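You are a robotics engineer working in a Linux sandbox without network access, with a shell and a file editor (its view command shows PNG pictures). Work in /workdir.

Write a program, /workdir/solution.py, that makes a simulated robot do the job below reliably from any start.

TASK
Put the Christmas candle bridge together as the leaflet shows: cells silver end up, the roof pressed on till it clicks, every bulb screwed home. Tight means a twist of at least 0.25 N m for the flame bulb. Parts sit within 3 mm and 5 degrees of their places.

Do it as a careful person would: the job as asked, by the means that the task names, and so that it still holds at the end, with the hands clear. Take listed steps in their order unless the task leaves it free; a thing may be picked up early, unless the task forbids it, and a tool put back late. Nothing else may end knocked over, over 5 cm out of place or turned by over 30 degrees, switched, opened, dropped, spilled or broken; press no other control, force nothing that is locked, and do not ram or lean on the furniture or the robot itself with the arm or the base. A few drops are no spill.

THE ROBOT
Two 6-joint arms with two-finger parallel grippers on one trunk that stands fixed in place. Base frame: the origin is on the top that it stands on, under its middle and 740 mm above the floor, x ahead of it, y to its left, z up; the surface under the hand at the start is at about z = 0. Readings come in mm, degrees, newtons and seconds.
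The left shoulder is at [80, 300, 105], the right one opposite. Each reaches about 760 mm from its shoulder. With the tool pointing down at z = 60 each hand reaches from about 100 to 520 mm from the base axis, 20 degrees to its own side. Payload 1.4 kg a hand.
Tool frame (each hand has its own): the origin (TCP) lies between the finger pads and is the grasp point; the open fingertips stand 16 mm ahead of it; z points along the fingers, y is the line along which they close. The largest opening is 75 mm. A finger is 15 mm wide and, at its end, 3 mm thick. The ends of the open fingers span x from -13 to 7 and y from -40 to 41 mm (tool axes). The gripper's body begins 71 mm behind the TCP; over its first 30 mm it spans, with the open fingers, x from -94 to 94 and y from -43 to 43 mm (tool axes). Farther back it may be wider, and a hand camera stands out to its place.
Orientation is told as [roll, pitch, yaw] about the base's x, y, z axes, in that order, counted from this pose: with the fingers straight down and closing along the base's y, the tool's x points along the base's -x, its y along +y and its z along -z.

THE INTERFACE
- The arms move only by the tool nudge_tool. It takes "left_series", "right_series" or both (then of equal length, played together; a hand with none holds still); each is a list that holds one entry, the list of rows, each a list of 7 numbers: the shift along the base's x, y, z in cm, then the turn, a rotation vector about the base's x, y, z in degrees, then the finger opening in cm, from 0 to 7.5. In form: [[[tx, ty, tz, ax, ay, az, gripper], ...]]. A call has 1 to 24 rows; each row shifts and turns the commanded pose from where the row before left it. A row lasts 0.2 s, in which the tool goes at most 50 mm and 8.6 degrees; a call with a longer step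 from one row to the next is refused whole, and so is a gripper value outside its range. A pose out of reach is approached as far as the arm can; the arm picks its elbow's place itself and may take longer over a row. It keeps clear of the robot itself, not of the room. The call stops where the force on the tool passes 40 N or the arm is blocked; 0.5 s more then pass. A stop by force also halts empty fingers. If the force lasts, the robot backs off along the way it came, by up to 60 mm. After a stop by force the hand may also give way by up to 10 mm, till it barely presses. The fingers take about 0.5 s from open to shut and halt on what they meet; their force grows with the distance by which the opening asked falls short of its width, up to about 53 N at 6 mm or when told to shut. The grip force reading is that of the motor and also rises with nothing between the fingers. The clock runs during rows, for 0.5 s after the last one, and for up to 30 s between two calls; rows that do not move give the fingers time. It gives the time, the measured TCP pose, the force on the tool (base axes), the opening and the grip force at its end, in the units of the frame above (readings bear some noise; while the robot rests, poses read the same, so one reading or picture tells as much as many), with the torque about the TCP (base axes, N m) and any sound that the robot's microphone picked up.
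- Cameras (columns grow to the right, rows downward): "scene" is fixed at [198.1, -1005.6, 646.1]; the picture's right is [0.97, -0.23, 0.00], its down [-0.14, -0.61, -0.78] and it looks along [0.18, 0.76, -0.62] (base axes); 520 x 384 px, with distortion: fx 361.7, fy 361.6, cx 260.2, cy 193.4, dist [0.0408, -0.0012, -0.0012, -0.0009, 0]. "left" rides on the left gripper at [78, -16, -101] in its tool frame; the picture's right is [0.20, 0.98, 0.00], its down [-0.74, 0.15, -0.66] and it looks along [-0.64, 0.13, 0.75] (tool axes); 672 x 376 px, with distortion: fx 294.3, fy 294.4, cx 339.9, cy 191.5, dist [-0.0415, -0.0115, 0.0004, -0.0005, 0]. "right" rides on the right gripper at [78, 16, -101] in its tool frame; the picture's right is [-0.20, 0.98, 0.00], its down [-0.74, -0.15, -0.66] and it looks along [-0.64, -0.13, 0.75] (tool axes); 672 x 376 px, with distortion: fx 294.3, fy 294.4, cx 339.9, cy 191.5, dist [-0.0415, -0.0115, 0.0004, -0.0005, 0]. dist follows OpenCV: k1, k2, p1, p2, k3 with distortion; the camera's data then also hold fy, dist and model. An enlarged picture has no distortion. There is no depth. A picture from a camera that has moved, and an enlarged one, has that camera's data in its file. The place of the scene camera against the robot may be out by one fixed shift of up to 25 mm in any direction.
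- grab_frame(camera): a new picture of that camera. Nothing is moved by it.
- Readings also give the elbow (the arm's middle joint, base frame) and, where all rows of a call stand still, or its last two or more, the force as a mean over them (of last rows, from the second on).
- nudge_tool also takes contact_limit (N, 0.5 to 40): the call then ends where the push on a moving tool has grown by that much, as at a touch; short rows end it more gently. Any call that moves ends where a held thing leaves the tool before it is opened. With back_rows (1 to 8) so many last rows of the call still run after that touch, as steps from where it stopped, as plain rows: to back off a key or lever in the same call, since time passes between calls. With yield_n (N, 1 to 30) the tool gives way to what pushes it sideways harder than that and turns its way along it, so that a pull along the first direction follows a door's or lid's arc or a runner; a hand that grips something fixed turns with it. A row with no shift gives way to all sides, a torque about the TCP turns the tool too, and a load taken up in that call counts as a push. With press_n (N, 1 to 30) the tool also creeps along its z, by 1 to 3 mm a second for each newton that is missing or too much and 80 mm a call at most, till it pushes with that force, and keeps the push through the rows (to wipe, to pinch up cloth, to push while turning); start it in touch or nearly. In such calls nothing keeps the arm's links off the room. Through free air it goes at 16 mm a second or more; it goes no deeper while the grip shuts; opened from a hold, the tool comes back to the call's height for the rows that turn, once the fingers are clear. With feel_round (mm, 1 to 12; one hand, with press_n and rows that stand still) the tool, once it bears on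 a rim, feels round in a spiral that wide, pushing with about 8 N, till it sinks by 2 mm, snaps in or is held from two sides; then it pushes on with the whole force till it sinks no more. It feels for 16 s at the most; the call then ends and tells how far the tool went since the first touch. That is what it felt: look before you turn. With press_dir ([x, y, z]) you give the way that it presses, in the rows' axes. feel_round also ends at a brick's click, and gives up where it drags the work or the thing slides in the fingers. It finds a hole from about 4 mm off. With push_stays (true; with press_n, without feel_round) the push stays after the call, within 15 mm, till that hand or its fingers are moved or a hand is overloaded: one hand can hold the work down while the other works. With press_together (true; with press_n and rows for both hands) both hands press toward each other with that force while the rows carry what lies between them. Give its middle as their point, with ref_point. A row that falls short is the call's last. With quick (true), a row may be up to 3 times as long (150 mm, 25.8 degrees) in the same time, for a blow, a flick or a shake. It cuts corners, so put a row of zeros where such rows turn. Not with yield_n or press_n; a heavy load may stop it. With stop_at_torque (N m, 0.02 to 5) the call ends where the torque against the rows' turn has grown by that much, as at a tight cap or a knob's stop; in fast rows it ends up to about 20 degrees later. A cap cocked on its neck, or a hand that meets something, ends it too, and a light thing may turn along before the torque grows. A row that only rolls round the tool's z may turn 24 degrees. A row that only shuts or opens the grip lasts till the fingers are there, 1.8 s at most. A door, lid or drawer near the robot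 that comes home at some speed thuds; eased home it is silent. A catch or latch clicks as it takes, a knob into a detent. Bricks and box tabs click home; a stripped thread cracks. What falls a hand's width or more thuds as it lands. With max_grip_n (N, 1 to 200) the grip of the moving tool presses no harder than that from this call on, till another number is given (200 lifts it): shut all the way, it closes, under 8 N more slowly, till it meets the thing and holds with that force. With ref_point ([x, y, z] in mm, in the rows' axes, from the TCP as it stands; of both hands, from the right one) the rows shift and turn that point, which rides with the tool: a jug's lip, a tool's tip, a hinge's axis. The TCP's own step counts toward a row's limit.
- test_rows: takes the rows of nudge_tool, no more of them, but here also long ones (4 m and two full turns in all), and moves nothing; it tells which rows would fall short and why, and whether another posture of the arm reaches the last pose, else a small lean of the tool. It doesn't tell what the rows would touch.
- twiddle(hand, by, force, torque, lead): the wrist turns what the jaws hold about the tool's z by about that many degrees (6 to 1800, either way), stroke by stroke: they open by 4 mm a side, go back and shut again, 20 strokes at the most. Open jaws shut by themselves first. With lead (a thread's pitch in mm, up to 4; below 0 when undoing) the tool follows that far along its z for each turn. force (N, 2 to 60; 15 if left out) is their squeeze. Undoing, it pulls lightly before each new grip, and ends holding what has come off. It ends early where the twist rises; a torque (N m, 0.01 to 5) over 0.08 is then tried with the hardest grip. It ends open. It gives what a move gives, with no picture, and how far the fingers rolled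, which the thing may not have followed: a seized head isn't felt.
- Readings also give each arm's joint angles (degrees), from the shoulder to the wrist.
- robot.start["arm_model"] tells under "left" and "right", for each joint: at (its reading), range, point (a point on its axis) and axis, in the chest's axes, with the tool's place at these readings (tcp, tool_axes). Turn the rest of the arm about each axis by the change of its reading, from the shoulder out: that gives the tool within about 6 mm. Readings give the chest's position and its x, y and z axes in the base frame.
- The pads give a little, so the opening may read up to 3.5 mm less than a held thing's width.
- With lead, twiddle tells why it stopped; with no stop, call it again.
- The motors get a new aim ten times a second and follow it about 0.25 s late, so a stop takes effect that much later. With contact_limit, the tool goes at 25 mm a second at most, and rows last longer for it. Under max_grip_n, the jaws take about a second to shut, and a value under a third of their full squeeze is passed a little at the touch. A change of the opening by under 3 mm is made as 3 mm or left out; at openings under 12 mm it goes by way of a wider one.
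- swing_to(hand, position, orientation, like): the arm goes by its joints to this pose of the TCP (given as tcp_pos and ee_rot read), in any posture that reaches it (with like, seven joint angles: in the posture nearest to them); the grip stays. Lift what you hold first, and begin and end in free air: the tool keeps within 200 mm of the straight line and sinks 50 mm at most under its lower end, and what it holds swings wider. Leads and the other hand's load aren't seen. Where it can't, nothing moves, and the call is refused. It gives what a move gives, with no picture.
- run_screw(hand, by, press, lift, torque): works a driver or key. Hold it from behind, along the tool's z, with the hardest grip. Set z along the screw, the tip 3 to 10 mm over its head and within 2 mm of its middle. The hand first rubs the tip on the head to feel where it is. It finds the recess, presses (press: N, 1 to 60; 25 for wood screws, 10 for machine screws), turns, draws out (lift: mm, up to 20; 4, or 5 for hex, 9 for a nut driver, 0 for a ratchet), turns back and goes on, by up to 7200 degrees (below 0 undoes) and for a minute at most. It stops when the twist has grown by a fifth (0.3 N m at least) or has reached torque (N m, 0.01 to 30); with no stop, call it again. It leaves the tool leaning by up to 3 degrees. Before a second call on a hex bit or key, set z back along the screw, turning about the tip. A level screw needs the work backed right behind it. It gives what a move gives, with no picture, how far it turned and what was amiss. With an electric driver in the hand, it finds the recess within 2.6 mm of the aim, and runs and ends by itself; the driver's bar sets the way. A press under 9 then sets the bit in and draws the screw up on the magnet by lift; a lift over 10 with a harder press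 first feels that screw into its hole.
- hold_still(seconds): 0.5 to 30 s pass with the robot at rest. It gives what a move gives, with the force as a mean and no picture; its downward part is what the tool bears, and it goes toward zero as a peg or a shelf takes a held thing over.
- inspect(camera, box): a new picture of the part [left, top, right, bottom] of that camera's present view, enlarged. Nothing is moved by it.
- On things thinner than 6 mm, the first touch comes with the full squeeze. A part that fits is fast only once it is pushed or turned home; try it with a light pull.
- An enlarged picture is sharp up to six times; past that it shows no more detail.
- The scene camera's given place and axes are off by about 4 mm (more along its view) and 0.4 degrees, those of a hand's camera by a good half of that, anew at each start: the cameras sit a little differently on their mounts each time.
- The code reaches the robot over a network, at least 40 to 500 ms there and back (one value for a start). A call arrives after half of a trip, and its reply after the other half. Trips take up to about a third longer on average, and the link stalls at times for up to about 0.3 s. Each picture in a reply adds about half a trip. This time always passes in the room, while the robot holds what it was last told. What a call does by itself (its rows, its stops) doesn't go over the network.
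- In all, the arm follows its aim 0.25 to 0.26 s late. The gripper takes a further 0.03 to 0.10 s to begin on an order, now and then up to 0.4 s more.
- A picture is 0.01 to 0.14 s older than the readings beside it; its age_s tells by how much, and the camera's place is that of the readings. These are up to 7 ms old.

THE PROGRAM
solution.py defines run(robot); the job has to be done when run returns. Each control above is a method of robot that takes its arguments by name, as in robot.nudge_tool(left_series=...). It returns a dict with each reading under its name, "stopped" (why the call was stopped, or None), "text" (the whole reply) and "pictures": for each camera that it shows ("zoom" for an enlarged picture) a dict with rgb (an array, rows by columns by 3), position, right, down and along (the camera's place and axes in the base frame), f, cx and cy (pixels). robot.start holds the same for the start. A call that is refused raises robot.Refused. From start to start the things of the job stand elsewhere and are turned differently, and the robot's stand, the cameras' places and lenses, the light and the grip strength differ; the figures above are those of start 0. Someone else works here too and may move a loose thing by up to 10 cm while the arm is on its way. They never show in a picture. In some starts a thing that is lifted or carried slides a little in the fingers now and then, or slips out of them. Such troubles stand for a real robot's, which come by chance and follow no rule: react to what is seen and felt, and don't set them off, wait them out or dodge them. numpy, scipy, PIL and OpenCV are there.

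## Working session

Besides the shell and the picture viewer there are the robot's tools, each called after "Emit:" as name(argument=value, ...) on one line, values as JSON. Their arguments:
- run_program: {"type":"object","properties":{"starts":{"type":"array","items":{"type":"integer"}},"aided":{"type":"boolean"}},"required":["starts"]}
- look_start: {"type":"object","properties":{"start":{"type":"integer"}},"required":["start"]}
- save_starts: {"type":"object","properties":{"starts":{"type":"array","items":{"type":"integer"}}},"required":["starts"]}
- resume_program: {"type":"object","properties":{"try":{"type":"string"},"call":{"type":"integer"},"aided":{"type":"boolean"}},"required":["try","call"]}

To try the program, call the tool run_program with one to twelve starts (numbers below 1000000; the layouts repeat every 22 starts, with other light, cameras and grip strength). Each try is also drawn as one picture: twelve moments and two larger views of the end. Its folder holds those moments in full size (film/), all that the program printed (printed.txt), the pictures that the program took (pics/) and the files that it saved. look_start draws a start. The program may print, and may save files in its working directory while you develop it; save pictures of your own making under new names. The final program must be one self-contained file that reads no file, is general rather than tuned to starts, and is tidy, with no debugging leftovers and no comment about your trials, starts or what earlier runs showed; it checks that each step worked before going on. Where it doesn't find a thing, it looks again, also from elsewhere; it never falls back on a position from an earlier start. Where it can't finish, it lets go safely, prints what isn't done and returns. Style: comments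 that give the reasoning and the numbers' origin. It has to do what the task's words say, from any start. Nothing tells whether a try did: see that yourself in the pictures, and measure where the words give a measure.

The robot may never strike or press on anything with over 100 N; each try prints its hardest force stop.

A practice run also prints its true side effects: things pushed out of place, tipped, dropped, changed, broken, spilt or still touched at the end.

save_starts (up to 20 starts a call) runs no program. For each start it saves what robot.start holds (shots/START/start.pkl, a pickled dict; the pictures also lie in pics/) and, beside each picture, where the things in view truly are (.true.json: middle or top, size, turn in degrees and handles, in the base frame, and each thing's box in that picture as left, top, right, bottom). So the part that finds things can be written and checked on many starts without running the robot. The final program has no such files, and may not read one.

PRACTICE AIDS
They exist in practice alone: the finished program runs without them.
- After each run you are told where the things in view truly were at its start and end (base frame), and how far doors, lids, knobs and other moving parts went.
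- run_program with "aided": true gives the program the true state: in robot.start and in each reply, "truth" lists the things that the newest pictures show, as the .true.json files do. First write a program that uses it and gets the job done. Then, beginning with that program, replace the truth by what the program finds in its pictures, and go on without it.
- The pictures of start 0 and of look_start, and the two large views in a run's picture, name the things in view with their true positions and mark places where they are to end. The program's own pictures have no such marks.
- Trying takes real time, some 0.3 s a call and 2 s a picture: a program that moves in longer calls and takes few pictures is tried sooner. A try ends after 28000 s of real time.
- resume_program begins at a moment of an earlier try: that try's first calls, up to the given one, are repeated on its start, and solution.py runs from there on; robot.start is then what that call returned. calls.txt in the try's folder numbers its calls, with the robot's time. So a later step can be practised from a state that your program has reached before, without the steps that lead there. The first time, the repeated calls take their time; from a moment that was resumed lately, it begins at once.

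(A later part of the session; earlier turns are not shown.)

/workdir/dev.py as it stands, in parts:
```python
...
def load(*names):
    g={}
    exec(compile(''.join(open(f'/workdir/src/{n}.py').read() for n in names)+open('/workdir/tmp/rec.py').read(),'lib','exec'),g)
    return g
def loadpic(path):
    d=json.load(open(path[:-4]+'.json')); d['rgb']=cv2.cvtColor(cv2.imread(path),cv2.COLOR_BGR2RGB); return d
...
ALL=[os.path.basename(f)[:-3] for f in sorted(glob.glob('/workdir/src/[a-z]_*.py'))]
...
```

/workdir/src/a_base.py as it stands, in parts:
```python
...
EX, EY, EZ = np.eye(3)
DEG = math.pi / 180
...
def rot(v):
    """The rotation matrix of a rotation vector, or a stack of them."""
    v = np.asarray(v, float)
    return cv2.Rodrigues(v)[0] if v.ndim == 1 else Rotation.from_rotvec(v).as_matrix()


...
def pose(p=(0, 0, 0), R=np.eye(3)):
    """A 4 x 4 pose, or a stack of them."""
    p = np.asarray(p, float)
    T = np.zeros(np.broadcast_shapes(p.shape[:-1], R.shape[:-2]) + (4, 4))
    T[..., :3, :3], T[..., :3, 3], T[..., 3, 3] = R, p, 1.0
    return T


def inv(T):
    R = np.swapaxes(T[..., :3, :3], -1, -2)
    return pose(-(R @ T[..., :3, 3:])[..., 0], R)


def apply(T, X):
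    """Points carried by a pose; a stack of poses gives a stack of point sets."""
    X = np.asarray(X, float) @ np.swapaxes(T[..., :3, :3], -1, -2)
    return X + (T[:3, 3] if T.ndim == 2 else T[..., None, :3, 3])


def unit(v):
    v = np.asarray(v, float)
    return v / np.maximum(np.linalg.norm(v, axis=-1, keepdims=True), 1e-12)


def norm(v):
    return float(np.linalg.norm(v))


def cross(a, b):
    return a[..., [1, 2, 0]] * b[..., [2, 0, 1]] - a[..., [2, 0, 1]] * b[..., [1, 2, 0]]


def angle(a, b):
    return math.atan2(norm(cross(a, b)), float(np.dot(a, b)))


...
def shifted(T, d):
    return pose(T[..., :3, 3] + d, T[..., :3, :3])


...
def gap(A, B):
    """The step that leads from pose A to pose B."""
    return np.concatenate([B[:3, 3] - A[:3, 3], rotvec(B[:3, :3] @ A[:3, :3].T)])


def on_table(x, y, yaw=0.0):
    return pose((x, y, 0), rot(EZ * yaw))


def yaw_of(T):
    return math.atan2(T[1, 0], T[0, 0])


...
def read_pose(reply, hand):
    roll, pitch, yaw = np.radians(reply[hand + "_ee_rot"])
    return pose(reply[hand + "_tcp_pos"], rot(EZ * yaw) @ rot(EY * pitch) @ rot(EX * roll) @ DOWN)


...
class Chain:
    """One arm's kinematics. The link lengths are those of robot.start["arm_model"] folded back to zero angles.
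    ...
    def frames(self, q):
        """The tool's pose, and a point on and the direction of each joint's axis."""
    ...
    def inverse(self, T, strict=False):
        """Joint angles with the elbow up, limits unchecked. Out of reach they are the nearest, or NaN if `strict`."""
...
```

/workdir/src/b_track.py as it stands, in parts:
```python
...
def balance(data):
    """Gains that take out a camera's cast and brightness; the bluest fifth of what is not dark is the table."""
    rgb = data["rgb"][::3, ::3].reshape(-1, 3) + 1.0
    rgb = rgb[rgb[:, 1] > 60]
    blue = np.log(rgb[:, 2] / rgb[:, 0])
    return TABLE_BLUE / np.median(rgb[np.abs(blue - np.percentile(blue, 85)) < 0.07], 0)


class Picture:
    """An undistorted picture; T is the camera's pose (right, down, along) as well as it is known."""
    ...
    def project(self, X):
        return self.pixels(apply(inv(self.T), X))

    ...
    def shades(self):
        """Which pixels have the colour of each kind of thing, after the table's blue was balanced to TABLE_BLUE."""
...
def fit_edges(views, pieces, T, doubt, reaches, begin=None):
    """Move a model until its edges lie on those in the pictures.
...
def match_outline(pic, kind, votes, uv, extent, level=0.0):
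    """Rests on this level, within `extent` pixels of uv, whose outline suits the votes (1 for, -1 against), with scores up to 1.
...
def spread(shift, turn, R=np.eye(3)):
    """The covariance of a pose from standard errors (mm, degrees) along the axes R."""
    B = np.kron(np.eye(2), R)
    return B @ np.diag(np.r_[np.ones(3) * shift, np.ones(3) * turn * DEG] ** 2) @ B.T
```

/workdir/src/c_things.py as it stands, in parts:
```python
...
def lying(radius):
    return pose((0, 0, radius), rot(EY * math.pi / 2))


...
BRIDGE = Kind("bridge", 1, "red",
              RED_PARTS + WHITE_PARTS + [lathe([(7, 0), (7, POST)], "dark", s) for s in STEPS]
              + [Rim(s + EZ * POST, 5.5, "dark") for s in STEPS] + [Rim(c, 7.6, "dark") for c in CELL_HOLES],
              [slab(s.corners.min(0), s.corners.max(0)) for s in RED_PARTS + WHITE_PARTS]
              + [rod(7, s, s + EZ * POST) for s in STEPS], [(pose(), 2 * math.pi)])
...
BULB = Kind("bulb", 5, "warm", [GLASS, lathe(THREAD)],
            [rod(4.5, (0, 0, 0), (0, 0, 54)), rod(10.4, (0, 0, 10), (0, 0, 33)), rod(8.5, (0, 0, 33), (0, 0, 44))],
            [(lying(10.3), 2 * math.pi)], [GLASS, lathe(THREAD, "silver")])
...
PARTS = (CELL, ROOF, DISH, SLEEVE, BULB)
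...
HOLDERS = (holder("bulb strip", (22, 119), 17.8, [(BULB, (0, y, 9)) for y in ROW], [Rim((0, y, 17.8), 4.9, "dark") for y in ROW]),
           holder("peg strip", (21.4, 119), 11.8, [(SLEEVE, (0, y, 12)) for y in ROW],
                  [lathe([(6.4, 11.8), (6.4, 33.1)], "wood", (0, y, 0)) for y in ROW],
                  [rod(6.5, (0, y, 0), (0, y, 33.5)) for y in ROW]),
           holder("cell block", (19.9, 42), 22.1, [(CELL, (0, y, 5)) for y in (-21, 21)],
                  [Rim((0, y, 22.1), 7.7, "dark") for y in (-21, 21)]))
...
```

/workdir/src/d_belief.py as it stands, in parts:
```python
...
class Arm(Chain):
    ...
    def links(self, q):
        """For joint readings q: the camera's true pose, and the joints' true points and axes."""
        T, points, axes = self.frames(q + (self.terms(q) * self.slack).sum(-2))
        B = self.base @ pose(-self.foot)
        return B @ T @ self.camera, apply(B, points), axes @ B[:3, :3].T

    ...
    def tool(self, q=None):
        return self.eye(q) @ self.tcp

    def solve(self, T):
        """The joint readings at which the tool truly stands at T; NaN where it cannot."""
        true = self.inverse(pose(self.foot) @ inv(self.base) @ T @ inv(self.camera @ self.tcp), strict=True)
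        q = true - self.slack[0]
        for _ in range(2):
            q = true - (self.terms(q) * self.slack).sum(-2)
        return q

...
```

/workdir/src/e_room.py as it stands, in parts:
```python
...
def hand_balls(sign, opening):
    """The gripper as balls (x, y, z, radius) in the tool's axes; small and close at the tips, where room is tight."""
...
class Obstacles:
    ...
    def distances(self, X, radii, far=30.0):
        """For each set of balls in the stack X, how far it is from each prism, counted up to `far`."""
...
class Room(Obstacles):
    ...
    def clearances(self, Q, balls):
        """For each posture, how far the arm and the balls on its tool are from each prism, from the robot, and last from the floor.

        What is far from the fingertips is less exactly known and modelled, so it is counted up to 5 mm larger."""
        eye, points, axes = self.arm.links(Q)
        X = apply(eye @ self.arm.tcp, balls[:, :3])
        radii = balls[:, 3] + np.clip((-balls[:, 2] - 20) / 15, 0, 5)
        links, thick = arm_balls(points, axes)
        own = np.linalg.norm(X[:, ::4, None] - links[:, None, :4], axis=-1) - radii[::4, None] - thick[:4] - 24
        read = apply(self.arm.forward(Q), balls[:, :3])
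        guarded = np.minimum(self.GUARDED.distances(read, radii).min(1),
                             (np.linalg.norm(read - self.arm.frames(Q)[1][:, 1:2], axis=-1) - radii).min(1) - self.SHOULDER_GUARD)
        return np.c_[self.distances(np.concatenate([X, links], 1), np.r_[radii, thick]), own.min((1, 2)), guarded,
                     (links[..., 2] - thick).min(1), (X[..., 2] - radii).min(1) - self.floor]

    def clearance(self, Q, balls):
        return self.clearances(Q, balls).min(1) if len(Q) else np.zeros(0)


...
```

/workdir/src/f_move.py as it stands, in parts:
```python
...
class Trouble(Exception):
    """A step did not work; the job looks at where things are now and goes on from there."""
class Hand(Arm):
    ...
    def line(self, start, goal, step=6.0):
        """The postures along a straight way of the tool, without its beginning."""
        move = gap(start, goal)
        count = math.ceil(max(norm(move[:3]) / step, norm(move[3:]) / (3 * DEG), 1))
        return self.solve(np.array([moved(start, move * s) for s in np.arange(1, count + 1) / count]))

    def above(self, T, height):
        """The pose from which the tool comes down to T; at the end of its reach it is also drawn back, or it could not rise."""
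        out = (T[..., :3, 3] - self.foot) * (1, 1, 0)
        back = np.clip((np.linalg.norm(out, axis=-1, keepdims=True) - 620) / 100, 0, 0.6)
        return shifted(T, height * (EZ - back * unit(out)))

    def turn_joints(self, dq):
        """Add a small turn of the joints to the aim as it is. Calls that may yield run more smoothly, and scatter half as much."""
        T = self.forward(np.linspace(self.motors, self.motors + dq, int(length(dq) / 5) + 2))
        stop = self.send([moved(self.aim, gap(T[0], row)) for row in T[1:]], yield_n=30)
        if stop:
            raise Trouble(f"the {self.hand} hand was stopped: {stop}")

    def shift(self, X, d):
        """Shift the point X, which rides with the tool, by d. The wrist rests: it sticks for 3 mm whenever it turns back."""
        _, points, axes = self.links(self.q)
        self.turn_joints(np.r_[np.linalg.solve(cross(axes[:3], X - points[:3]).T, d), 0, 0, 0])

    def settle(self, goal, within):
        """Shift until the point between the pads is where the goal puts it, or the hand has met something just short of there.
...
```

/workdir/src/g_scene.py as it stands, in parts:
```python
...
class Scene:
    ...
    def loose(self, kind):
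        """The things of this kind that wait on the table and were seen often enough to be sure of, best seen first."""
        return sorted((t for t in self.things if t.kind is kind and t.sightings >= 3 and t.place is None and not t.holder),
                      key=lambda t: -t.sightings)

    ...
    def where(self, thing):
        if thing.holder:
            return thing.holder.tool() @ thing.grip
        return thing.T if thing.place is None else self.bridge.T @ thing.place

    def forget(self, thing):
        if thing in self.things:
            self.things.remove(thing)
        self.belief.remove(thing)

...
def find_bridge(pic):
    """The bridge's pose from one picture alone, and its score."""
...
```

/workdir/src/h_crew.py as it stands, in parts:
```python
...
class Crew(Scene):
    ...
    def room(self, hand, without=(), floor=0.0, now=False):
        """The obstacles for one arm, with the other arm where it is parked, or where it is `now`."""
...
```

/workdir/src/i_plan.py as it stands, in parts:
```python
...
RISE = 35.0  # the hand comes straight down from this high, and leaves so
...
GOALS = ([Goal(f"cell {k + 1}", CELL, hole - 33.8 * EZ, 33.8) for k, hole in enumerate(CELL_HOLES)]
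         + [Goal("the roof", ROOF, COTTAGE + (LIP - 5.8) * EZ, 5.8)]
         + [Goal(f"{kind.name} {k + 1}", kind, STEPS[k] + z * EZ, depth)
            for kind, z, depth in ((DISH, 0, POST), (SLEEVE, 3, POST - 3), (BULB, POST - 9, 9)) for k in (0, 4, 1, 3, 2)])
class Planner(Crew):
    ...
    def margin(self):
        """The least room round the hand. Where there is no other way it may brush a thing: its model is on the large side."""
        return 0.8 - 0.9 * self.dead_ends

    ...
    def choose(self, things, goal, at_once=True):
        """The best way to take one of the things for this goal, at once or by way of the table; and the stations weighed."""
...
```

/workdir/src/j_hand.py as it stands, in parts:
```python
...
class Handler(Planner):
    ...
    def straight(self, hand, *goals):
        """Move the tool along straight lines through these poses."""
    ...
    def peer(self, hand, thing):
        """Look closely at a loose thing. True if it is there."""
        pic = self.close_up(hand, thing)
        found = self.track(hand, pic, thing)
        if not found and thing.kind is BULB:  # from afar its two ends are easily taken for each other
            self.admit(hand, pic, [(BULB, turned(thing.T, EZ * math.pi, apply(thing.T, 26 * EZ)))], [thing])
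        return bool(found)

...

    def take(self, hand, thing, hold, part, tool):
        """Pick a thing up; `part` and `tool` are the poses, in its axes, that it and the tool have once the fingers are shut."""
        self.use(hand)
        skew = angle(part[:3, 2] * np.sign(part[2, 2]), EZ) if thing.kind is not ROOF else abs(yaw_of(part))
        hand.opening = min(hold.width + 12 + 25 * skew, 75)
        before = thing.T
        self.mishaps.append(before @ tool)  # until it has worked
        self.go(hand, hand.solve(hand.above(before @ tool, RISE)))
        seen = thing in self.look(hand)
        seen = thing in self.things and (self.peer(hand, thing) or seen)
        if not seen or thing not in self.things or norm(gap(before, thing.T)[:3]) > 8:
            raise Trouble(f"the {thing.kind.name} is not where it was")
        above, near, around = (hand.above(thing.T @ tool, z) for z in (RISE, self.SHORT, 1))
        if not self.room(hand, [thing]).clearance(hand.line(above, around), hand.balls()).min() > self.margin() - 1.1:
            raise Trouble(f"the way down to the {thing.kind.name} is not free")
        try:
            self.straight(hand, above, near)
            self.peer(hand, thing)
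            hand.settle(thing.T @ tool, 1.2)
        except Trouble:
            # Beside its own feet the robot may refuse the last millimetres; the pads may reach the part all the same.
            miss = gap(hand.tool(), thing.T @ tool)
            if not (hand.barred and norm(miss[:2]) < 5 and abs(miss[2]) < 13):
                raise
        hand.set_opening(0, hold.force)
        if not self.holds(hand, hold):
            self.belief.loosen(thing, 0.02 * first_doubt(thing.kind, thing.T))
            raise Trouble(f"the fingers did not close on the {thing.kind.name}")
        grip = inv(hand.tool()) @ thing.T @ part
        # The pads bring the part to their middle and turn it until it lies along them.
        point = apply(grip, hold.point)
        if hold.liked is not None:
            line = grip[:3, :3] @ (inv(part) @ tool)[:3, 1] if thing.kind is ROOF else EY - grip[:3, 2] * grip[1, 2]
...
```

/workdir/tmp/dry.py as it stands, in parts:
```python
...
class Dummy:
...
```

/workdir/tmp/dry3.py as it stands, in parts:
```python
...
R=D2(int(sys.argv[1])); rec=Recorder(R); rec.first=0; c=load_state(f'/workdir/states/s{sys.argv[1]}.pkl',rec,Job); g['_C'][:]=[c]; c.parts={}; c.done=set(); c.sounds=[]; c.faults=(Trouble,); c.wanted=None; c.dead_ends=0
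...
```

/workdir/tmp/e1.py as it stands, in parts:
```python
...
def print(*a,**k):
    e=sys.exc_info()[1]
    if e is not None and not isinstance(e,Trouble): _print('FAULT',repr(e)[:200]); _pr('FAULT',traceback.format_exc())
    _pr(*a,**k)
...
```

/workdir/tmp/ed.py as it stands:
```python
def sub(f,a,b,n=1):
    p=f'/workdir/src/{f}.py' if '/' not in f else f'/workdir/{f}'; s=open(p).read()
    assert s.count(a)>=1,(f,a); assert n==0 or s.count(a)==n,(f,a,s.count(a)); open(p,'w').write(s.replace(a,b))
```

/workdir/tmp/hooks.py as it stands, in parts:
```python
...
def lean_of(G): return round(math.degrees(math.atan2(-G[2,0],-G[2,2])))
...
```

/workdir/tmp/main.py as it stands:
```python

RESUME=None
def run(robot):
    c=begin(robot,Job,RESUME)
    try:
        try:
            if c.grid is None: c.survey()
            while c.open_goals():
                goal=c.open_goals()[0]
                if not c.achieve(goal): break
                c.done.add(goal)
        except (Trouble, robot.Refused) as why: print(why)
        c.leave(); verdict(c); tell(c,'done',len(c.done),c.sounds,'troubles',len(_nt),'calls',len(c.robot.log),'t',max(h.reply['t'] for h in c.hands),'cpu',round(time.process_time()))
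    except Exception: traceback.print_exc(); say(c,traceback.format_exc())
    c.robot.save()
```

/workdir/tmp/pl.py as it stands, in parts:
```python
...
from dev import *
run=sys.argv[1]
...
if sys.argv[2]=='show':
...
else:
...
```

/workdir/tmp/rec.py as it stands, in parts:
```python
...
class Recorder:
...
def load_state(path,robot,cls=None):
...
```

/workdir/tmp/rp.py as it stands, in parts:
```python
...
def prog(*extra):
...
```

```bash
cd /workdir && ./py tmp/pl.py 045_start218 show 1369 1373 1378 1409 1412 1417 1422 1423 1428; sed -n '1366,1440p' runs/045_start218/calls.txt | awk '{printf "%s:%s:%s ", $1,$2,substr($4,1,1)}'
```

```text
1366:2123.9:g 1367:2124.3:i 1368:2126.3:n 1369:2126.5:i 1370:2128.6:n 1371:2130.8:n 1372:2132.5:n 1373:2132.7:i 1374:2141.3:n 1375:2142.7:h 1376:2148.4:n 1377:2149.5:n 1378:2149.7:g 1379:2153.0:n 1380:2153.2:g 1381:2156.2:n 1382:2156.3:g 1383:2161.1:n 1384:2161.3:g 1385:2165.9:n 1386:2166.1:g 1387:2170.8:n 1388:2171.0:g 1389:2178.4:n 1390:2180.6:n 1391:2180.8:g 1392:2181.3:i 1393:2182.7:n 1394:2185.7:n 1395:2185.8:g 1396:2188.7:n 1397:2188.9:g 1398:2194.7:n 1399:2197.8:n 1400:2198.0:g 1401:2201.5:n 1402:2201.7:g 1403:2205.4:n 1404:2205.6:g 1405:2211.4:n 1406:2211.5:g 1407:2219.3:n 1408:2221.8:n 1409:2221.9:g 1410:2222.4:i 1411:2224.4:n 1412:2224.6:i 1413:2226.2:n 1414:2227.5:n 1415:2229.6:n 1416:2231.3:n 1417:2231.5:i 1418:2239.2:n 1419:2244.7:n 1420:2250.2:n 1421:2251.7:n 1422:2251.8:g 1423:2252.3:i 1424:2253.9:n 1425:2256.0:n 1426:2257.9:n 1427:2259.4:n 1428:2259.6:g 1429:2267.7:n 1430:2272.7:n 1431:2279.3:n 1432:2284.7:n 1433:2288.8:n 1434:2290.2:h 1435:2295.2:n 1436:2296.6:h 1437:2296.8:g 1438:2300.0:n 1439:2301.4:h 1440:2301.6:g 
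```

View /workdir/tmp/a.png

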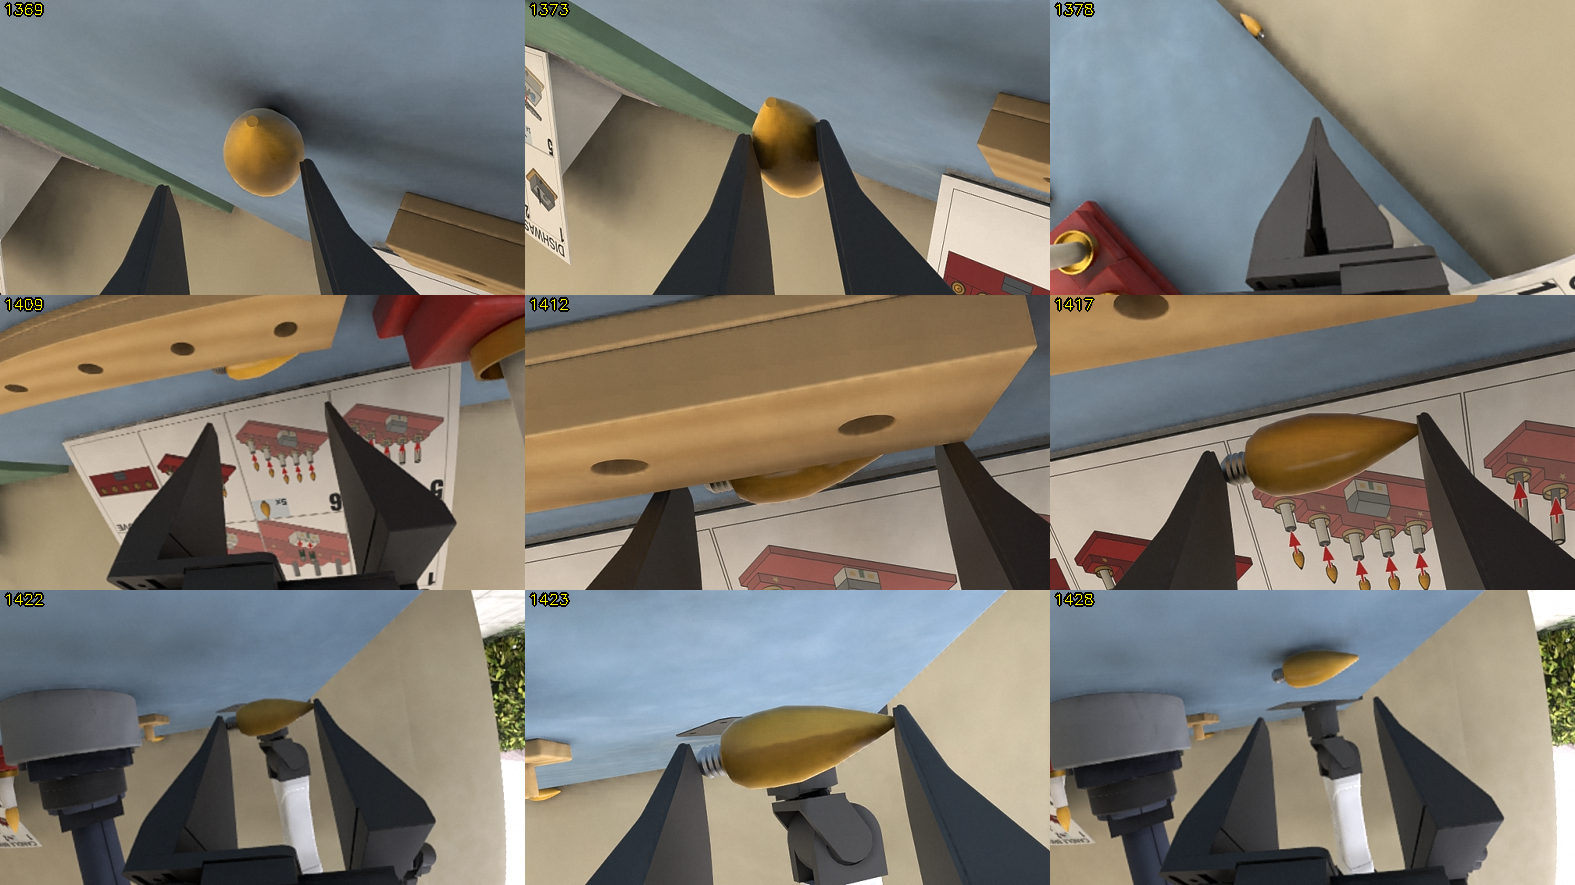

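```bash
cd /workdir && sed -n 105,195p src/a_base.py; sed -n 110,152p src/e_room.py; sed -n 1,143p src/d_belief.py
```

```text
def moved(T, step):
    """T shifted by step[:3] and turned about its own origin by step[3:]."""
    return pose(T[:3, 3] + step[:3], rot(step[3:]) @ T[:3, :3])


def gap(A, B):
    """The step that leads from pose A to pose B."""
    return np.concatenate([B[:3, 3] - A[:3, 3], rotvec(B[:3, :3] @ A[:3, :3].T)])


def on_table(x, y, yaw=0.0):
    return pose((x, y, 0), rot(EZ * yaw))


def yaw_of(T):
    return math.atan2(T[1, 0], T[0, 0])


DOWN = np.diag([-1.0, 1.0, -1.0])


def tool_axes(heading, lean=0.0):
    """Tool axes: the hand's camera looks toward `heading`, and the fingers lean that way from straight down."""
    return rot(np.multiply.outer(heading, EZ)) @ rot(np.multiply.outer(lean, -EY)) @ DOWN


def read_pose(reply, hand):
    roll, pitch, yaw = np.radians(reply[hand + "_ee_rot"])
    return pose(reply[hand + "_tcp_pos"], rot(EZ * yaw) @ rot(EY * pitch) @ rot(EX * roll) @ DOWN)


# ---------------------------------------------------------------- kinematics

class Chain:
    """One arm's kinematics. The link lengths are those of robot.start["arm_model"] folded back to zero angles.

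    Its third joint never moves and is left out. All methods also take stacks."""
    SHOULDER, UPPER, FORE, WRIST, REACH, OFFSET = 20.0, 264.0, (-60.0, 245.0), 74.0, 166.3, 44.0

    def __init__(self, start, hand):
        model = start["arm_model"][hand]
        self.sign = 1.0 if hand == "right" else -1.0
        self.foot = np.array([*model["point"][0][:2], start["chest position"][2]]).round()
        self.limits = np.radians(np.delete(np.array(model["range"], float), 2, axis=0))

    def frames(self, q):
        """The tool's pose, and a point on and the direction of each joint's axis."""
        s, q = self.sign, np.asarray(q)[..., None]
        q1, q2, q3, q4, q5, q6 = (q[..., k, :] for k in range(6))
        out, n = np.cos(q1) * EX + s * np.sin(q1) * EY, np.cos(q1) * EY - s * np.sin(q1) * EX

        def tipped(a):
            return out * np.sin(a) + EZ * np.cos(a), out * np.cos(a) - EZ * np.sin(a)

        shoulder = self.foot + self.SHOULDER * out
        elbow = shoulder + self.UPPER * tipped(q2)[0]
        u, v = tipped(q2 + q3)
        wrist = elbow + self.FORE[1] * u + self.FORE[0] * v
        u, v = tipped(q2 + q3 + q4)
        centre = wrist + self.WRIST * u
        z = u * np.sin(q5) + s * n * np.cos(q5)
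        w = cross(z, v)
        x, y = v * np.cos(q6) + s * w * np.sin(q6), w * np.cos(q6) - s * v * np.sin(q6)
        return (pose(centre + self.REACH * z + self.OFFSET * x, np.stack([x, y, z], -1)),
                np.stack([self.foot + 0 * n, shoulder, elbow, wrist, centre, centre], -2),
                np.stack([s * EZ + 0 * n, n, n, n, s * v, s * z], -2))

    def forward(self, q):
        return self.frames(q)[0]

    def inverse(self, T, strict=False):
        """Joint angles with the elbow up, limits unchecked. Out of reach they are the nearest, or NaN if `strict`."""
        s = self.sign
        x, y, z = (T[..., :3, k] for k in range(3))
        centre = T[..., :3, 3] - self.REACH * z - self.OFFSET * x - self.foot
        q1 = np.arctan2(centre[..., 1], centre[..., 0])
        c, d = np.cos(q1), np.sin(q1)
        z_out, z_across = z[..., 0] * c + z[..., 1] * d, z[..., 1] * c - z[..., 0] * d
        pitch = np.arctan2(z_out, z[..., 2]) % (2 * math.pi)
        q5 = np.arctan2(np.hypot(z_out, z[..., 2]), s * z_across)
        r = np.hypot(centre[..., 0], centre[..., 1]) - self.WRIST * np.sin(pitch) - self.SHOULDER
        h = centre[..., 2] - self.WRIST * np.cos(pitch)
        fore = math.hypot(*self.FORE)
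        bend = (r * r + h * h - self.UPPER ** 2 - fore ** 2) / (2 * self.UPPER * fore)
        bend = np.arccos(np.where(strict & (np.abs(bend) > 1), np.nan, bend.clip(-1, 1)))
        q2 = np.arctan2(r, h) - np.arctan2(fore * np.sin(bend), self.UPPER + fore * np.cos(bend))
        q3 = bend - math.atan2(*self.FORE)
        v = np.stack([c * np.cos(pitch), d * np.cos(pitch), -np.sin(pitch)], -1)
        q6 = s * np.arctan2(-(y * v).sum(-1), (x * v).sum(-1))
        return np.stack([s * q1, q2, q3, wrap(pitch - q2 - q3), q5, q6], -1)
        need = np.minimum((tight + 0.12 * length(Q[:, None] - ends)[..., None]).min(1), margin)
        hit = np.flatnonzero((room.clearances(Q, balls) < need).any(1))
        return 1.0 if len(hit) == 0 else max(hit[0] - 2, 0) / count

    def grow(tree, toward, most):
        k = int(np.argmin(length(np.array([q for q, _ in tree]) - toward)))
        a = tree[k][0]
        b = a + (toward - a) * min(1.0, most / max(length(toward - a), 1e-6))
        share = free_share(a, b)
        if share > 0:
            tree.append((a + share * (b - a), k))
        return share

    def branch(tree):
        k, way = len(tree) - 1, []
        while k is not None:
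            way.append(tree[k][0])
            k = tree[k][1]
        return way

    if free_share(start, goal) == 1:
        return [start, goal]
    trees, limits = ([(start, None)], [(goal, None)]), room.arm.limits + np.radians([4, -4])
    for turn in range(700):
        mine, other = trees[turn % 2], trees[1 - turn % 2]
        # Samples lie between the ends, with the arm drawn back and up, and spread wider as the search goes on.
        sample = start + rng.random(6) * (goal - start) - rng.random() * np.radians([0, 30, 10, 0, 0, 0])
        sample = np.clip(sample + rng.normal(size=6) * (0.15 + turn / 400), *limits.T)
        if grow(mine, sample, 250) > 0 and grow(other, mine[-1][0], 9e3) == 1:
            break
    else:
        return None
    way = branch(trees[0])[::-1] + branch(trees[1])[1:]
    for _ in range(25):
        i, j = np.sort(rng.choice(len(way) - 1, 2))
        a, b = (way[k] + rng.random() * (way[k + 1] - way[k]) for k in (i, j))
        if i < j and free_share(a, b) == 1:
            way = way[:i + 1] + [a, b] + way[j + 1:]
    corners, i = [start], 0
    while i < len(way) - 1:
        i = next(j for j in range(len(way) - 1, i, -1) if j == i + 1 or free_share(way[i], way[j]) == 1)
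        corners.append(way[i])
    return corners


# ---------------------------------------------------------------- what is known, and how well

class Arm(Chain):
    """An arm together with the errors of its readings, which are some millimetres and degrees.

    The errors are a pose of the foot, a pose of the camera on the wrist, and five terms for each joint: an offset,
    an eccentric encoder (sine, cosine), sag under the links' weight, and a rest that only holds nearby."""
    WEIGHTS = np.array([12.0, 10.0, 4.5, 3.5, 7.0])  # newtons; rough values do, since the sag per N m is learned
    NEARBY, NEARBY_RANGE = 0.08 * DEG, 10 * DEG
    DOUBT = np.r_[[12, 12, 8], np.radians(np.r_[[1.5] * 3, [1, 1, 1, 3, 3, 3], [0.25] * 12, [0, .1, .1, .5, .5, .5]]),
                  [NEARBY] * 6, [4, 4, 4], np.radians([1.5] * 3)]

    def __init__(self, start, hand):
        super().__init__(start, hand)
        self.hand = hand
        self.base, self.slack = pose(self.foot), np.zeros((5, 6))
        self.camera = inv(read_pose(start, hand)) @ Picture(start["pictures"][hand]).given
        self.tcp = inv(self.camera)  # the point between the pads, as the camera sees it
        self.q = self.inverse(read_pose(start, hand))

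    def terms(self, q):
        T, points, axes = self.frames(q)
        middles = np.concatenate([(points[..., 1:5, :] + points[..., 2:6, :]) / 2,
                                  points[..., 5:, :] + 70 * T[..., None, :3, 2]], -2)
        carried = np.triu(np.ones((6, 5)), -1) * self.WEIGHTS / 1000
        moments = carried @ middles - carried.sum(1)[:, None] * points
        torque = moments[..., 0] * axes[..., 1] - moments[..., 1] * axes[..., 0]
        return np.stack([np.ones_like(q), np.sin(q), np.cos(q), torque, np.ones_like(q)], -2)

    def links(self, q):
        """For joint readings q: the camera's true pose, and the joints' true points and axes."""
        T, points, axes = self.frames(q + (self.terms(q) * self.slack).sum(-2))
        B = self.base @ pose(-self.foot)
        return B @ T @ self.camera, apply(B, points), axes @ B[:3, :3].T

    def eye(self, q=None):
        return self.links(self.q if q is None else q)[0]

    def tool(self, q=None):
        return self.eye(q) @ self.tcp

    def solve(self, T):
        """The joint readings at which the tool truly stands at T; NaN where it cannot."""
        true = self.inverse(pose(self.foot) @ inv(self.base) @ T @ inv(self.camera @ self.tcp), strict=True)
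        q = true - self.slack[0]
        for _ in range(2):
            q = true - (self.terms(q) * self.slack).sum(-2)
        return q

    def leeway(self, q):
        """How far the nearest joint is from its limit; the elbow counts as stretched 12 degrees before it is."""
        low = np.maximum(self.limits[:, 0], np.radians([-180, -180, 26, -180, -180, -180]))
        return np.nan_to_num(np.minimum(q - low, self.limits[:, 1] - q).min(-1), nan=-9.0)

    def effect(self, X):
        """How each error term moves a thing at X that rides with the camera."""
        eye, points, axes = self.links(self.q)

        def about(directions, origins):
            return np.vstack([cross(directions, X - origins).T, directions.T])

        joints = about(axes, points)
        return np.hstack([np.eye(6)[:, :3], about(np.eye(3), self.base[:3, 3]), *(joints * t for t in self.terms(self.q)),
                          np.vstack([eye[:3, :3], np.zeros((3, 3))]), about(eye[:3, :3].T, eye[:3, 3])])

    def amend(self, step):
        self.base = moved(self.base, step[:6])
        self.slack = self.slack + step[6:36].reshape(5, 6)
        self.camera = self.camera @ pose(step[36:39], rot(step[39:]))


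class Thing:
    """Something on the table. `holder` is the arm that carries it, and `grip` its pose in that tool's axes."""

    def __init__(self, kind, T):
        self.kind, self.T = kind, T
        self.holder = self.grip = self.grip_doubt = self.hold = self.place = None
        self.sightings = self.misses = self.failures = 0

    def amend(self, step):
        self.T = moved(self.T, step)


class Belief:
    """A Kalman filter over the arms' errors and the things' poses: every look at a thing also calibrates the arm."""

    def __init__(self):
        self.members, self.P = [], np.zeros((0, 0))

    def add(self, member, cov):
        n = len(self.P)
        self.P = np.pad(self.P, (0, len(cov)))
        self.P[n:, n:] = cov
        member.slot = np.arange(n, len(self.P))
        self.members.append(member)

    def remove(self, member):
        if member in self.members:
            self.members.remove(member)
            self.P = np.delete(np.delete(self.P, member.slot, 0), member.slot, 1)
            for other in self.members:
                other.slot = other.slot - len(member.slot) * (other.slot[0] > member.slot[0])

    def doubt(self, member):
        return self.P[np.ix_(member.slot, member.slot)]

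    def loosen(self, member, cov):
        self.P[np.ix_(member.slot, member.slot)] += cov

    def arrive(self, arm, q):
        """The arm now reads q: what only held near its last posture fades."""
        if norm(q - arm.q) > 1e-6:
            keep = 0.97 * np.exp(-np.abs(q - arm.q) / arm.NEARBY_RANGE)
            nearby = arm.slot[30:36]
            self.P[nearby] *= keep[:, None]
            self.P[:, nearby] *= keep
            self.P[nearby, nearby] += (1 - keep ** 2) * arm.NEARBY ** 2
            arm.slack[4] *= keep
            arm.q = q

    def seen_from(self, arm, thing):
        """How the thing's pose against the arm's camera hangs on the unknowns, and that pose's covariance."""
        H = np.zeros((6, len(self.P)))
        H[:, thing.slot] = np.eye(6)
        if arm:
            H[:, arm.slot] = -arm.effect(thing.T[:3, 3])
        return H, H @ self.P @ H.T

    def absorb(self, H, S, step, info):
        """Take in a fit that began with the covariance S, moved by `step` and brought the information `info`."""
        gain = np.linalg.solve(S, H @ self.P).T
        self.P -= gain @ (S - np.linalg.inv(np.linalg.inv(S) + info)) @ gain.T
        self.P = (self.P + self.P.T) / 2
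        change = gain @ step
        for member in self.members:
            member.amend(change[member.slot])

    def pin(self, thing, T, cov):
        """The thing is at T in the room, within that covariance."""
        H, S = self.seen_from(None, thing)
        self.absorb(H, S, S @ np.linalg.solve(S + cov, gap(thing.T, T)), np.linalg.inv(cov))
```

```bash
cd /workdir && cat > tmp/s218.py <<'EOF'
from dev import *
g=load(*ALL); globals().update({k:v for k,v in g.items() if not k.startswith('__')})
def shots(run):
    calls=[l.split() for l in open(f'/workdir/runs/{run}/calls.txt')]
    S=[int(c[0]) for c in calls if c[3] in('grab_frame','inspect')]
    fs=sorted((f for f in glob.glob(f'/workdir/runs/{run}/pics/*.png') if not os.path.basename(f).startswith('000')),key=lambda f:int(os.path.basename(f).split('_')[0]))
    return dict(zip(S,fs))
start=pickle.load(open('shots/20/start.pkl','rb'))
if __name__=='__main__':
  M=shots('045_start218')
  ch=Chain(start,'left'); print(np.degrees(ch.limits).T)
  cam=inv(read_pose(start,'left'))@Picture(start['pictures']['left']).given
  for n in (1437,1440,1443,1500,1600,1833):
    n=min(M,key=lambda k:abs(k-n)); T=Picture(loadpic(M[n])).given@inv(cam); q=ch.inverse(T); print(n,T[:3,3],np.degrees(q),'centre',ch.frames(q)[1][4]-ch.foot)
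EOF
./py tmp/s218.py
```

```text
[[-148.  -88.    2.  -88.    2. -118.]
 [ 173.  118.  175.   88.  178.  118.]]
1437 [180.58 321.34 791.37] [ -7.54 -10.69  68.17 -59.3  105.72 110.31] centre [141.79  18.77 515.68]
1440 [343.45 271.66 674.24] [ -7.45 -22.33  78.68  -0.24  82.15 104.95] centre [150.51  19.67 471.19]
1443 [343.07 269.87 673.7 ] [ -7.08 -22.47  78.95  -0.44  82.18 104.72] centre [150.44  18.69 470.62]
1500 [362.56 251.72 659.97] [ -7.22 -18.73  74.96   4.15  74.41 103.3 ] centre [168.51  21.35 472.67]
1599 [385.91 225.16 637.28] [ -7.01 -11.97  66.22  13.93  63.03  99.77] centre [196.29  24.15 477.58]
1833 [411.96 191.21 550.99] [-7.16  5.27 41.93 52.81 42.86 89.35] centre [254.09  31.93 460.53]
```

```bash
cd /workdir && cat tmp/dry3.py | head -60; cat > tmp/s217.py <<'EOF'
import sys; sys.path.insert(0,'tmp')
from s218 import *
M=shots('045_start217')
BS=HOLDERS[0]
def fitk(pic,kind,T,S):
    for r in ((16,12,8,5,3,2),(6,4,3,2)):
        f=fit_edges([(pic,[])],kind.pieces,T,S,r); T=f.T
    return f
for n in (17,25,724,965,1103,1108,1115,1117,1120,1123,1137,1142,1151,1189,1204):
    d=loadpic(M[n]); pic=Picture(d,balance(loadpic(M[17]))); pic.T=pic.given
    TB,sc=find_bridge(pic)
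    wood=pic.shades['wood']; votes=np.where(wood,1,-1).astype(np.float32)
    uv=pic.project(np.array([[413,-340,15.]]))[0]
    ms=sorted(match_outline(pic,BS,votes,uv,60),key=lambda m:-m[1])
    if not ms: print(n,'none'); continue
    f=fitk(pic,BS,ms[0][0],spread((30,30,10),(4,4,10)))
    s=f'{n} strip {f.T[:3,3].round(1)} {yaw_of(f.T)/DEG:.1f} {f.hits}/{f.total}'
    if sc>0.4:
        b=fitk(pic,BRIDGE,TB,spread((30,30,10),(4,4,10))); R=inv(b.T)@f.T
        s+=f' bridge {b.hits}/{b.total} rel {R[:3,3].round(1)} {yaw_of(R)/DEG:.1f}'
    print(s)
EOF
./py tmp/s217.py
```

```text
# dry run of the dev program from a saved survey, with perception stubbed: ./py tmp/dry3.py STATE
from rp import *
from dry import Dummy
g=prog('tmp/main.py'); globals().update({k:v for k,v in g.items() if k[0]!='_'})
class D2(Dummy):
    tw=0
    def hold_still(s,**k): return s.r
    def nudge_tool(s,**k):
        h=[h for h in c.hands if h.hand+'_series' in k][0]; rows=np.array(k[h.hand+'_series'][0]); tw=h.opening==0 and h.load is None and np.abs(rows[:,5]).sum()>15 and h.reading('finger_gap')>5
        if 'press_n' in k and not tw:
            d=0.5 if not(h.load and getattr(c,'goal',None)) else min(c.offset(h,c.goal)[2,3],len(rows)*k['press_n']/3)
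            s.T[h.hand]=shifted(s.T[h.hand],np.array(k['press_dir'])*d)
        r=super().nudge_tool(**k); r['t']=1; r['heard']='snap' if 'press_n' in k and not tw else ''
        if not r['heard']: del r['heard']
        s.tw+=tw; r[h.hand+'_ft_torque']=[0,0,0.6*(tw and s.tw%5==0)]
        if h.opening==0 and getattr(c,'w',0): r[h.hand+'_finger_gap']=c.w
        return r
R=D2(int(sys.argv[1])); rec=Recorder(R); rec.first=0; c=load_state(f'/workdir/states/s{sys.argv[1]}.pkl',rec,Job); g['_C'][:]=[c]; c.parts={}; c.done=set(); c.sounds=[]; c.faults=(Trouble,); c.wanted=None; c.dead_ends=0
for h in c.hands: h.adrift=False; h.sounds=c.sounds; h.note_picture=lambda p:None; h.mount=np.eye(4); h.aim=R.T[h.hand]=h.forward(h.q); h.motors=h.q; h.reply=R.r
c.fits={k.name:'' for k in PARTS+(BRIDGE,)}; c.pic=None; c.watched=True
Crew.look=lambda c,h:list(c.things); Crew.enlarged=lambda *a:None; Handler.peer=lambda *a:True; Handler.watch=lambda *a:True; Fitter.view=lambda *a:True; Fitter.examine=lambda *a:np.eye(4); Handler.holds=lambda *a:True
t0=Handler.take
def tk(c,hand,t,hold,*a): c.w=hold.width; t0(c,hand,t,hold,*a)
Handler.take=tk; g['snapshot']=lambda *a:None; g['checkpoint']=lambda c:None; g['begin']=lambda *a:c; rec.save=lambda **k:None
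if len(sys.argv)>2: exec(sys.argv[2])
t=time.time(); g['run'](R); print(R.n,'calls',time.time()-t)
17 strip [ 260.1 -259.7   -7.1] -179.5 67/173 bridge 297/368 rel [-159.2 -249.9   -3.1] 180.0
25 strip [ 415.7 -338.9    3.5] 178.2 89/171
724 strip [ 416.6 -340.5   -0.8] -0.7 208/215
965 strip [ 366.1 -368.7    0. ] 56.7 0/75
1103 strip [ 417.5 -338.9   -1.8] 179.5 209/213
1108 strip [ 417.6 -342.5    0.4] 179.5 222/225
1115 strip [ 425.5 -337.4    2.7] 179.3 163/196
1117 strip [ 421.5 -341.7    6.8] -0.9 163/194
1120 strip [ 417.9 -337.     5.1] 179.4 186/202
1123 strip [ 418.2 -344.2    2.7] -0.8 170/204
1137 strip [ 418.5 -338.9   -0.6] 179.4 271/300
1142 strip [ 420.4 -332.9    1.2] -0.2 178/185
1151 strip [ 417.4 -339.4   -0.7] 179.2 250/290
1189 strip [ 417.5 -344.5    3.2] 179.2 178/182
1204 strip [ 417.9 -347.6    0.7] -1.3 165/192
```

```bash
cd /workdir && cat > tmp/p217.py <<'EOF'
from rp import *
from dry import Dummy
g=prog('tmp/main.py'); globals().update({k:v for k,v in g.items() if k[0]!='_'})
def fresh(k):
    R=Dummy(k); rec=Recorder(R); rec.first=0; c=load_state(f'/workdir/states/s{k}.pkl',rec,Job); g['_C'][:]=[c]; c.parts={}; c.done=set(); c.dead_ends=0; c.mishaps=[]
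    for h in c.hands: h.reply=R.r; h.adrift=False
    return c
def describe(c,taking):
    cost,hand,t,hold,P,G=taking; T=t.T@G
    cl=c.room(hand,[t]).clearances(hand.solve(T)[None],hand_balls(hand.sign,hold.width+12))[0]
    return f"cost {cost:.1f} {hand.hand} w{hold.width} lean {lean_of(inv(P)@G)} slant {T[2,1]:.2f} down {T[2,2]:.2f} skew {angle(P[:3,2]*np.sign(P[2,2]),EZ)/DEG:.0f} clear {np.sort(cl)[:2].round(1)}"
if __name__=='__main__':
    c=fresh(19)
    for t in c.things:
        if t.kind in HOLDERS or t.kind is BULB: print(t.kind.name,apply(t.T,t.kind.centre).round(1),t.T[:3,2].round(2),t.sightings)
    b=min(c.loose(BULB),key=lambda t:norm(apply(t.T,BULB.centre)-(453,-343,10)))
    for t in list(c.things):
        if t.kind in PARTS and t is not b: c.forget(t)
    for de in range(3):
        c.dead_ends=de; tk,st=c.choose([b],GOALS[-1]); print(de,describe(c,tk) if tk[0]<np.inf else None)
EOF
./py tmp/p217.py
```

```text
(no output)
```

```bash
cd /workdir && sed -i 's/^def fresh(k):/print=g["_print"]\ndef fresh(k):/' tmp/p217.py && ./py tmp/p217.py
```

```text
cell block [ 253.9 -180.7   11. ] [-0.  0.  1.] 12
bulb [ 482.9 -106.9   10.6] [0.98 0.2  0.  ] 10
bulb [ 462.3 -395.4   10.4] [0.99 0.17 0.  ] 7
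bulb [ 392.6 -506.4   10.3] [ 0.57 -0.82 -0.  ] 7
bulb strip [ 413.1 -338.1    8.9] [-0.  0.  1.] 6
bulb [ 411.8 -386.3   34.3] [-0.   -0.02  1.  ] 5
peg strip [389.8 344.6  16.6] [-0.  0.  1.] 7
bulb [ 454.6 -347.    10.5] [-0.59 -0.81  0.  ] 3
0 cost 5.7 right w20.6 lean -95 slant -0.00 down -1.00 skew 0 clear [1.8 3.2]
1 cost 5.7 right w20.6 lean -95 slant -0.00 down -1.00 skew 0 clear [1.8 3.2]
2 cost 5.7 right w20.6 lean -95 slant -0.00 down -1.00 skew 0 clear [1.8 3.2]
```

```bash
cd /workdir && cat tmp/ed.py
cat > tmp/e60.py <<'EOF'
from ed import sub
sub('src/e_room.py','''        return np.c_[self.distances(np.concatenate([X, links], 1), np.r_[radii, thick]), own.min((1, 2)), guarded,
''','''        # A wrist that passes over the first joint leaves the arm bent over backward, where the same poses mean other angles.
        ahead = ((points[:, 4] - points[:, 0]) * unit(points[:, 1] - points[:, 0])).sum(1) - 60
        return np.c_[self.distances(np.concatenate([X, links], 1), np.r_[radii, thick]), np.minimum(own.min((1, 2)), ahead), guarded,
''')
sub('src/f_move.py','''    def shift(self, X, d):
        """Shift the point X, which rides with the tool, by d. The wrist rests: it sticks for 3 mm whenever it turns back."""
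        _, points, axes = self.links(self.q)
        self.turn_joints(np.r_[np.linalg.solve(cross(axes[:3], X - points[:3]).T, d), 0, 0, 0])
''','''    def shifting(self, q, X, d):
        """The turns that shift the point X, which rides with the tool, by d. The wrist rests: it sticks for 3 mm at each reversal."""
        _, points, axes = self.links(q)
        return np.r_[np.linalg.solve(cross(axes[:3], X - points[:3]).T, d), 0, 0, 0]

    def shift(self, X, d):
        self.turn_joints(self.shifting(self.q, X, d))
''')
sub('src/j_hand.py','''    def take(self, hand, thing, hold, part, tool):
''','''    def come_down(self, hand, thing, tool):
        """Lower the open fingers round a thing, until the tool has this pose in the thing's axes.

        A long move strays by up to 3 mm, so it ends above any neighbour that the fingers pass closely; small shifts do the rest."""
        goal, room, balls = thing.T @ tool, self.room(hand, [thing]), hand.balls()
        heights = np.arange(1, RISE + 1, 2)
        way = hand.solve(hand.above(goal, heights[:, None]))
        if not room.clearance(way, balls).min() > self.margin() - 1.1:
            raise Trouble(f"the way down to the {thing.kind.name} is not free")
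        tips = balls[balls[:, 2] > -15]
        close = room.distances(apply(hand.tool(way), tips[:, :3]), tips[:, 3]).min(1) < 4
        height = np.clip(heights[close].max(initial=0) + 2, self.SHORT, 24)  # which clears the highest holder
        near = hand.tool(way[0] + hand.shifting(way[0], goal[:3, 3], (hand.above(goal, height - 1) - goal)[:3, 3]))
        try:
            self.straight(hand, hand.above(goal, RISE), near)
            self.peer(hand, thing)
            if height > self.SHORT:
                for z in np.linspace(height, 0, math.ceil(height / 9), endpoint=False):
                    hand.settle(hand.above(thing.T @ tool, z), 0.7)
            hand.settle(thing.T @ tool, 1.2)
        except Trouble:
            # Beside its own feet the robot may refuse the last millimetres; the pads may reach the part all the same.
            miss = gap(hand.tool(), thing.T @ tool)
            if not (hand.barred and norm(miss[:2]) < 5 and abs(miss[2]) < 13):
                raise

    def take(self, hand, thing, hold, part, tool):
''')
sub('src/j_hand.py','''        above, near, around = (hand.above(thing.T @ tool, z) for z in (RISE, self.SHORT, 1))
        if not self.room(hand, [thing]).clearance(hand.line(above, around), hand.balls()).min() > self.margin() - 1.1:
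            raise Trouble(f"the way down to the {thing.kind.name} is not free")
        try:
            self.straight(hand, above, near)
            self.peer(hand, thing)
            hand.settle(thing.T @ tool, 1.2)
        except Trouble:
            # Beside its own feet the robot may refuse the last millimetres; the pads may reach the part all the same.
            miss = gap(hand.tool(), thing.T @ tool)
            if not (hand.barred and norm(miss[:2]) < 5 and abs(miss[2]) < 13):
                raise
''','''        self.come_down(hand, thing, tool)
''')
EOF
PYTHONPATH=tmp python3 tmp/e60.py && cat > tmp/mc.py <<'EOF'
import sys; sys.path.insert(0,'tmp')
from p217 import *
c=fresh(int(sys.argv[1])); strip=[t for t in c.things if t.kind is HOLDERS[0]][0]
b=c.loose(BULB)[0]
for t in list(c.things):
    if t.kind in PARTS and t is not b: c.forget(t)
for side in (1,-1):
  for a in map(int,sys.argv[2].split(',')):
    # a>0: the tip points toward the strip
    ax=np.array([-side*math.sin(a*DEG),-math.cos(a*DEG),0])
    T=on_table(0,0,math.atan2(ax[1],ax[0]))@lying(10.3); X=np.vstack([apply(T,s.corners) for s in BULB.pieces])
    T=shifted(T,(side*(22.2-(side*X[:,0]).min()),0,0)); b.T=pose(strip.T[:3,3]*(1,1,0),rot(EZ*((yaw_of(strip.T)+1.57)%math.pi-1.57)))@T
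    t0=time.time(); tk,st=c.choose([b],GOALS[-1]); print(side,a,describe(c,tk)+f' h{tk[3].point[2]}' if tk[0]<np.inf else None,f'{time.time()-t0:.0f}s',flush=True)
EOF
time ./py tmp/mc.py 19 -50,-35,-25,-15,-8,0,8,15,25,33,45
```

```text
def sub(f,a,b,n=1):
    p=f'/workdir/src/{f}.py' if '/' not in f else f'/workdir/{f}'; s=open(p).read()
    assert s.count(a)>=1,(f,a); assert n==0 or s.count(a)==n,(f,a,s.count(a)); open(p,'w').write(s.replace(a,b))
1 -50 cost 5.2 right w20.6 lean 90 slant -0.00 down -1.00 skew 0 clear [2.4 3.1] h24.0 2s
1 -35 cost 6.9 right w20 lean 90 slant 0.00 down -1.00 skew 0 clear [5.  6.6] h33.0 2s
1 -25 cost 8.5 right w15 lean 85 slant 0.00 down -1.00 skew 0 clear [3.  6.2] h43.0 2s
1 -15 cost 8.9 right w54 lean 90 slant -0.00 down -1.00 skew 0 clear [1.6 6.2] h27.0 1s
1 -8 cost 7.1 right w54 lean 90 slant -0.00 down -1.00 skew 0 clear [4.4 6.2] h27.0 1s
1 0 cost 6.2 right w54 lean -175 slant -0.00 down -1.00 skew 0 clear [6.2 7.5] h27.0 1s
1 8 cost 7.6 right w54 lean -90 slant -0.00 down -1.00 skew 0 clear [3.5 6.2] h27.0 1s
1 15 None 1s
1 25 None 1s
1 33 None 1s
1 45 cost 4.3 right w20.6 lean -95 slant 0.00 down -1.00 skew 0 clear [3.  4.2] h24.0 1s
-1 -50 cost 3.1 right w20.6 lean 55 slant 0.00 down -0.82 skew 0 clear [2.2 2.7] h24.0 0s
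-1 -35 cost 6.8 right w20 lean 80 slant -0.00 down -0.98 skew 0 clear [5.1 6.4] h33.0 3s
-1 -25 cost 8.3 right w15 lean 75 slant -0.00 down -0.97 skew 0 clear [2.8 6.9] h43.0 2s
-1 -15 cost 10.1 right w15 lean 55 slant -0.00 down -0.82 skew 0 clear [2.2 2.7] h43.0 1s
-1 -8 cost 9.3 right w54 lean 161 slant -0.00 down -0.77 skew 0 clear [1.1 1.1] h27.0 1s
-1 0 cost 7.1 right w54 lean 179 slant -0.00 down -0.77 skew 0 clear [1.1 4.9] h27.0 1s
-1 8 None 1s
-1 15 None 1s
-1 25 None 1s
-1 33 None 1s
-1 45 cost 5.4 right w20.6 lean 130 slant 0.00 down -0.77 skew 0 clear [3.  3.5] h24.0 1s
real	0m32.484s
user	0m31.524s
sys	0m0.712s
```

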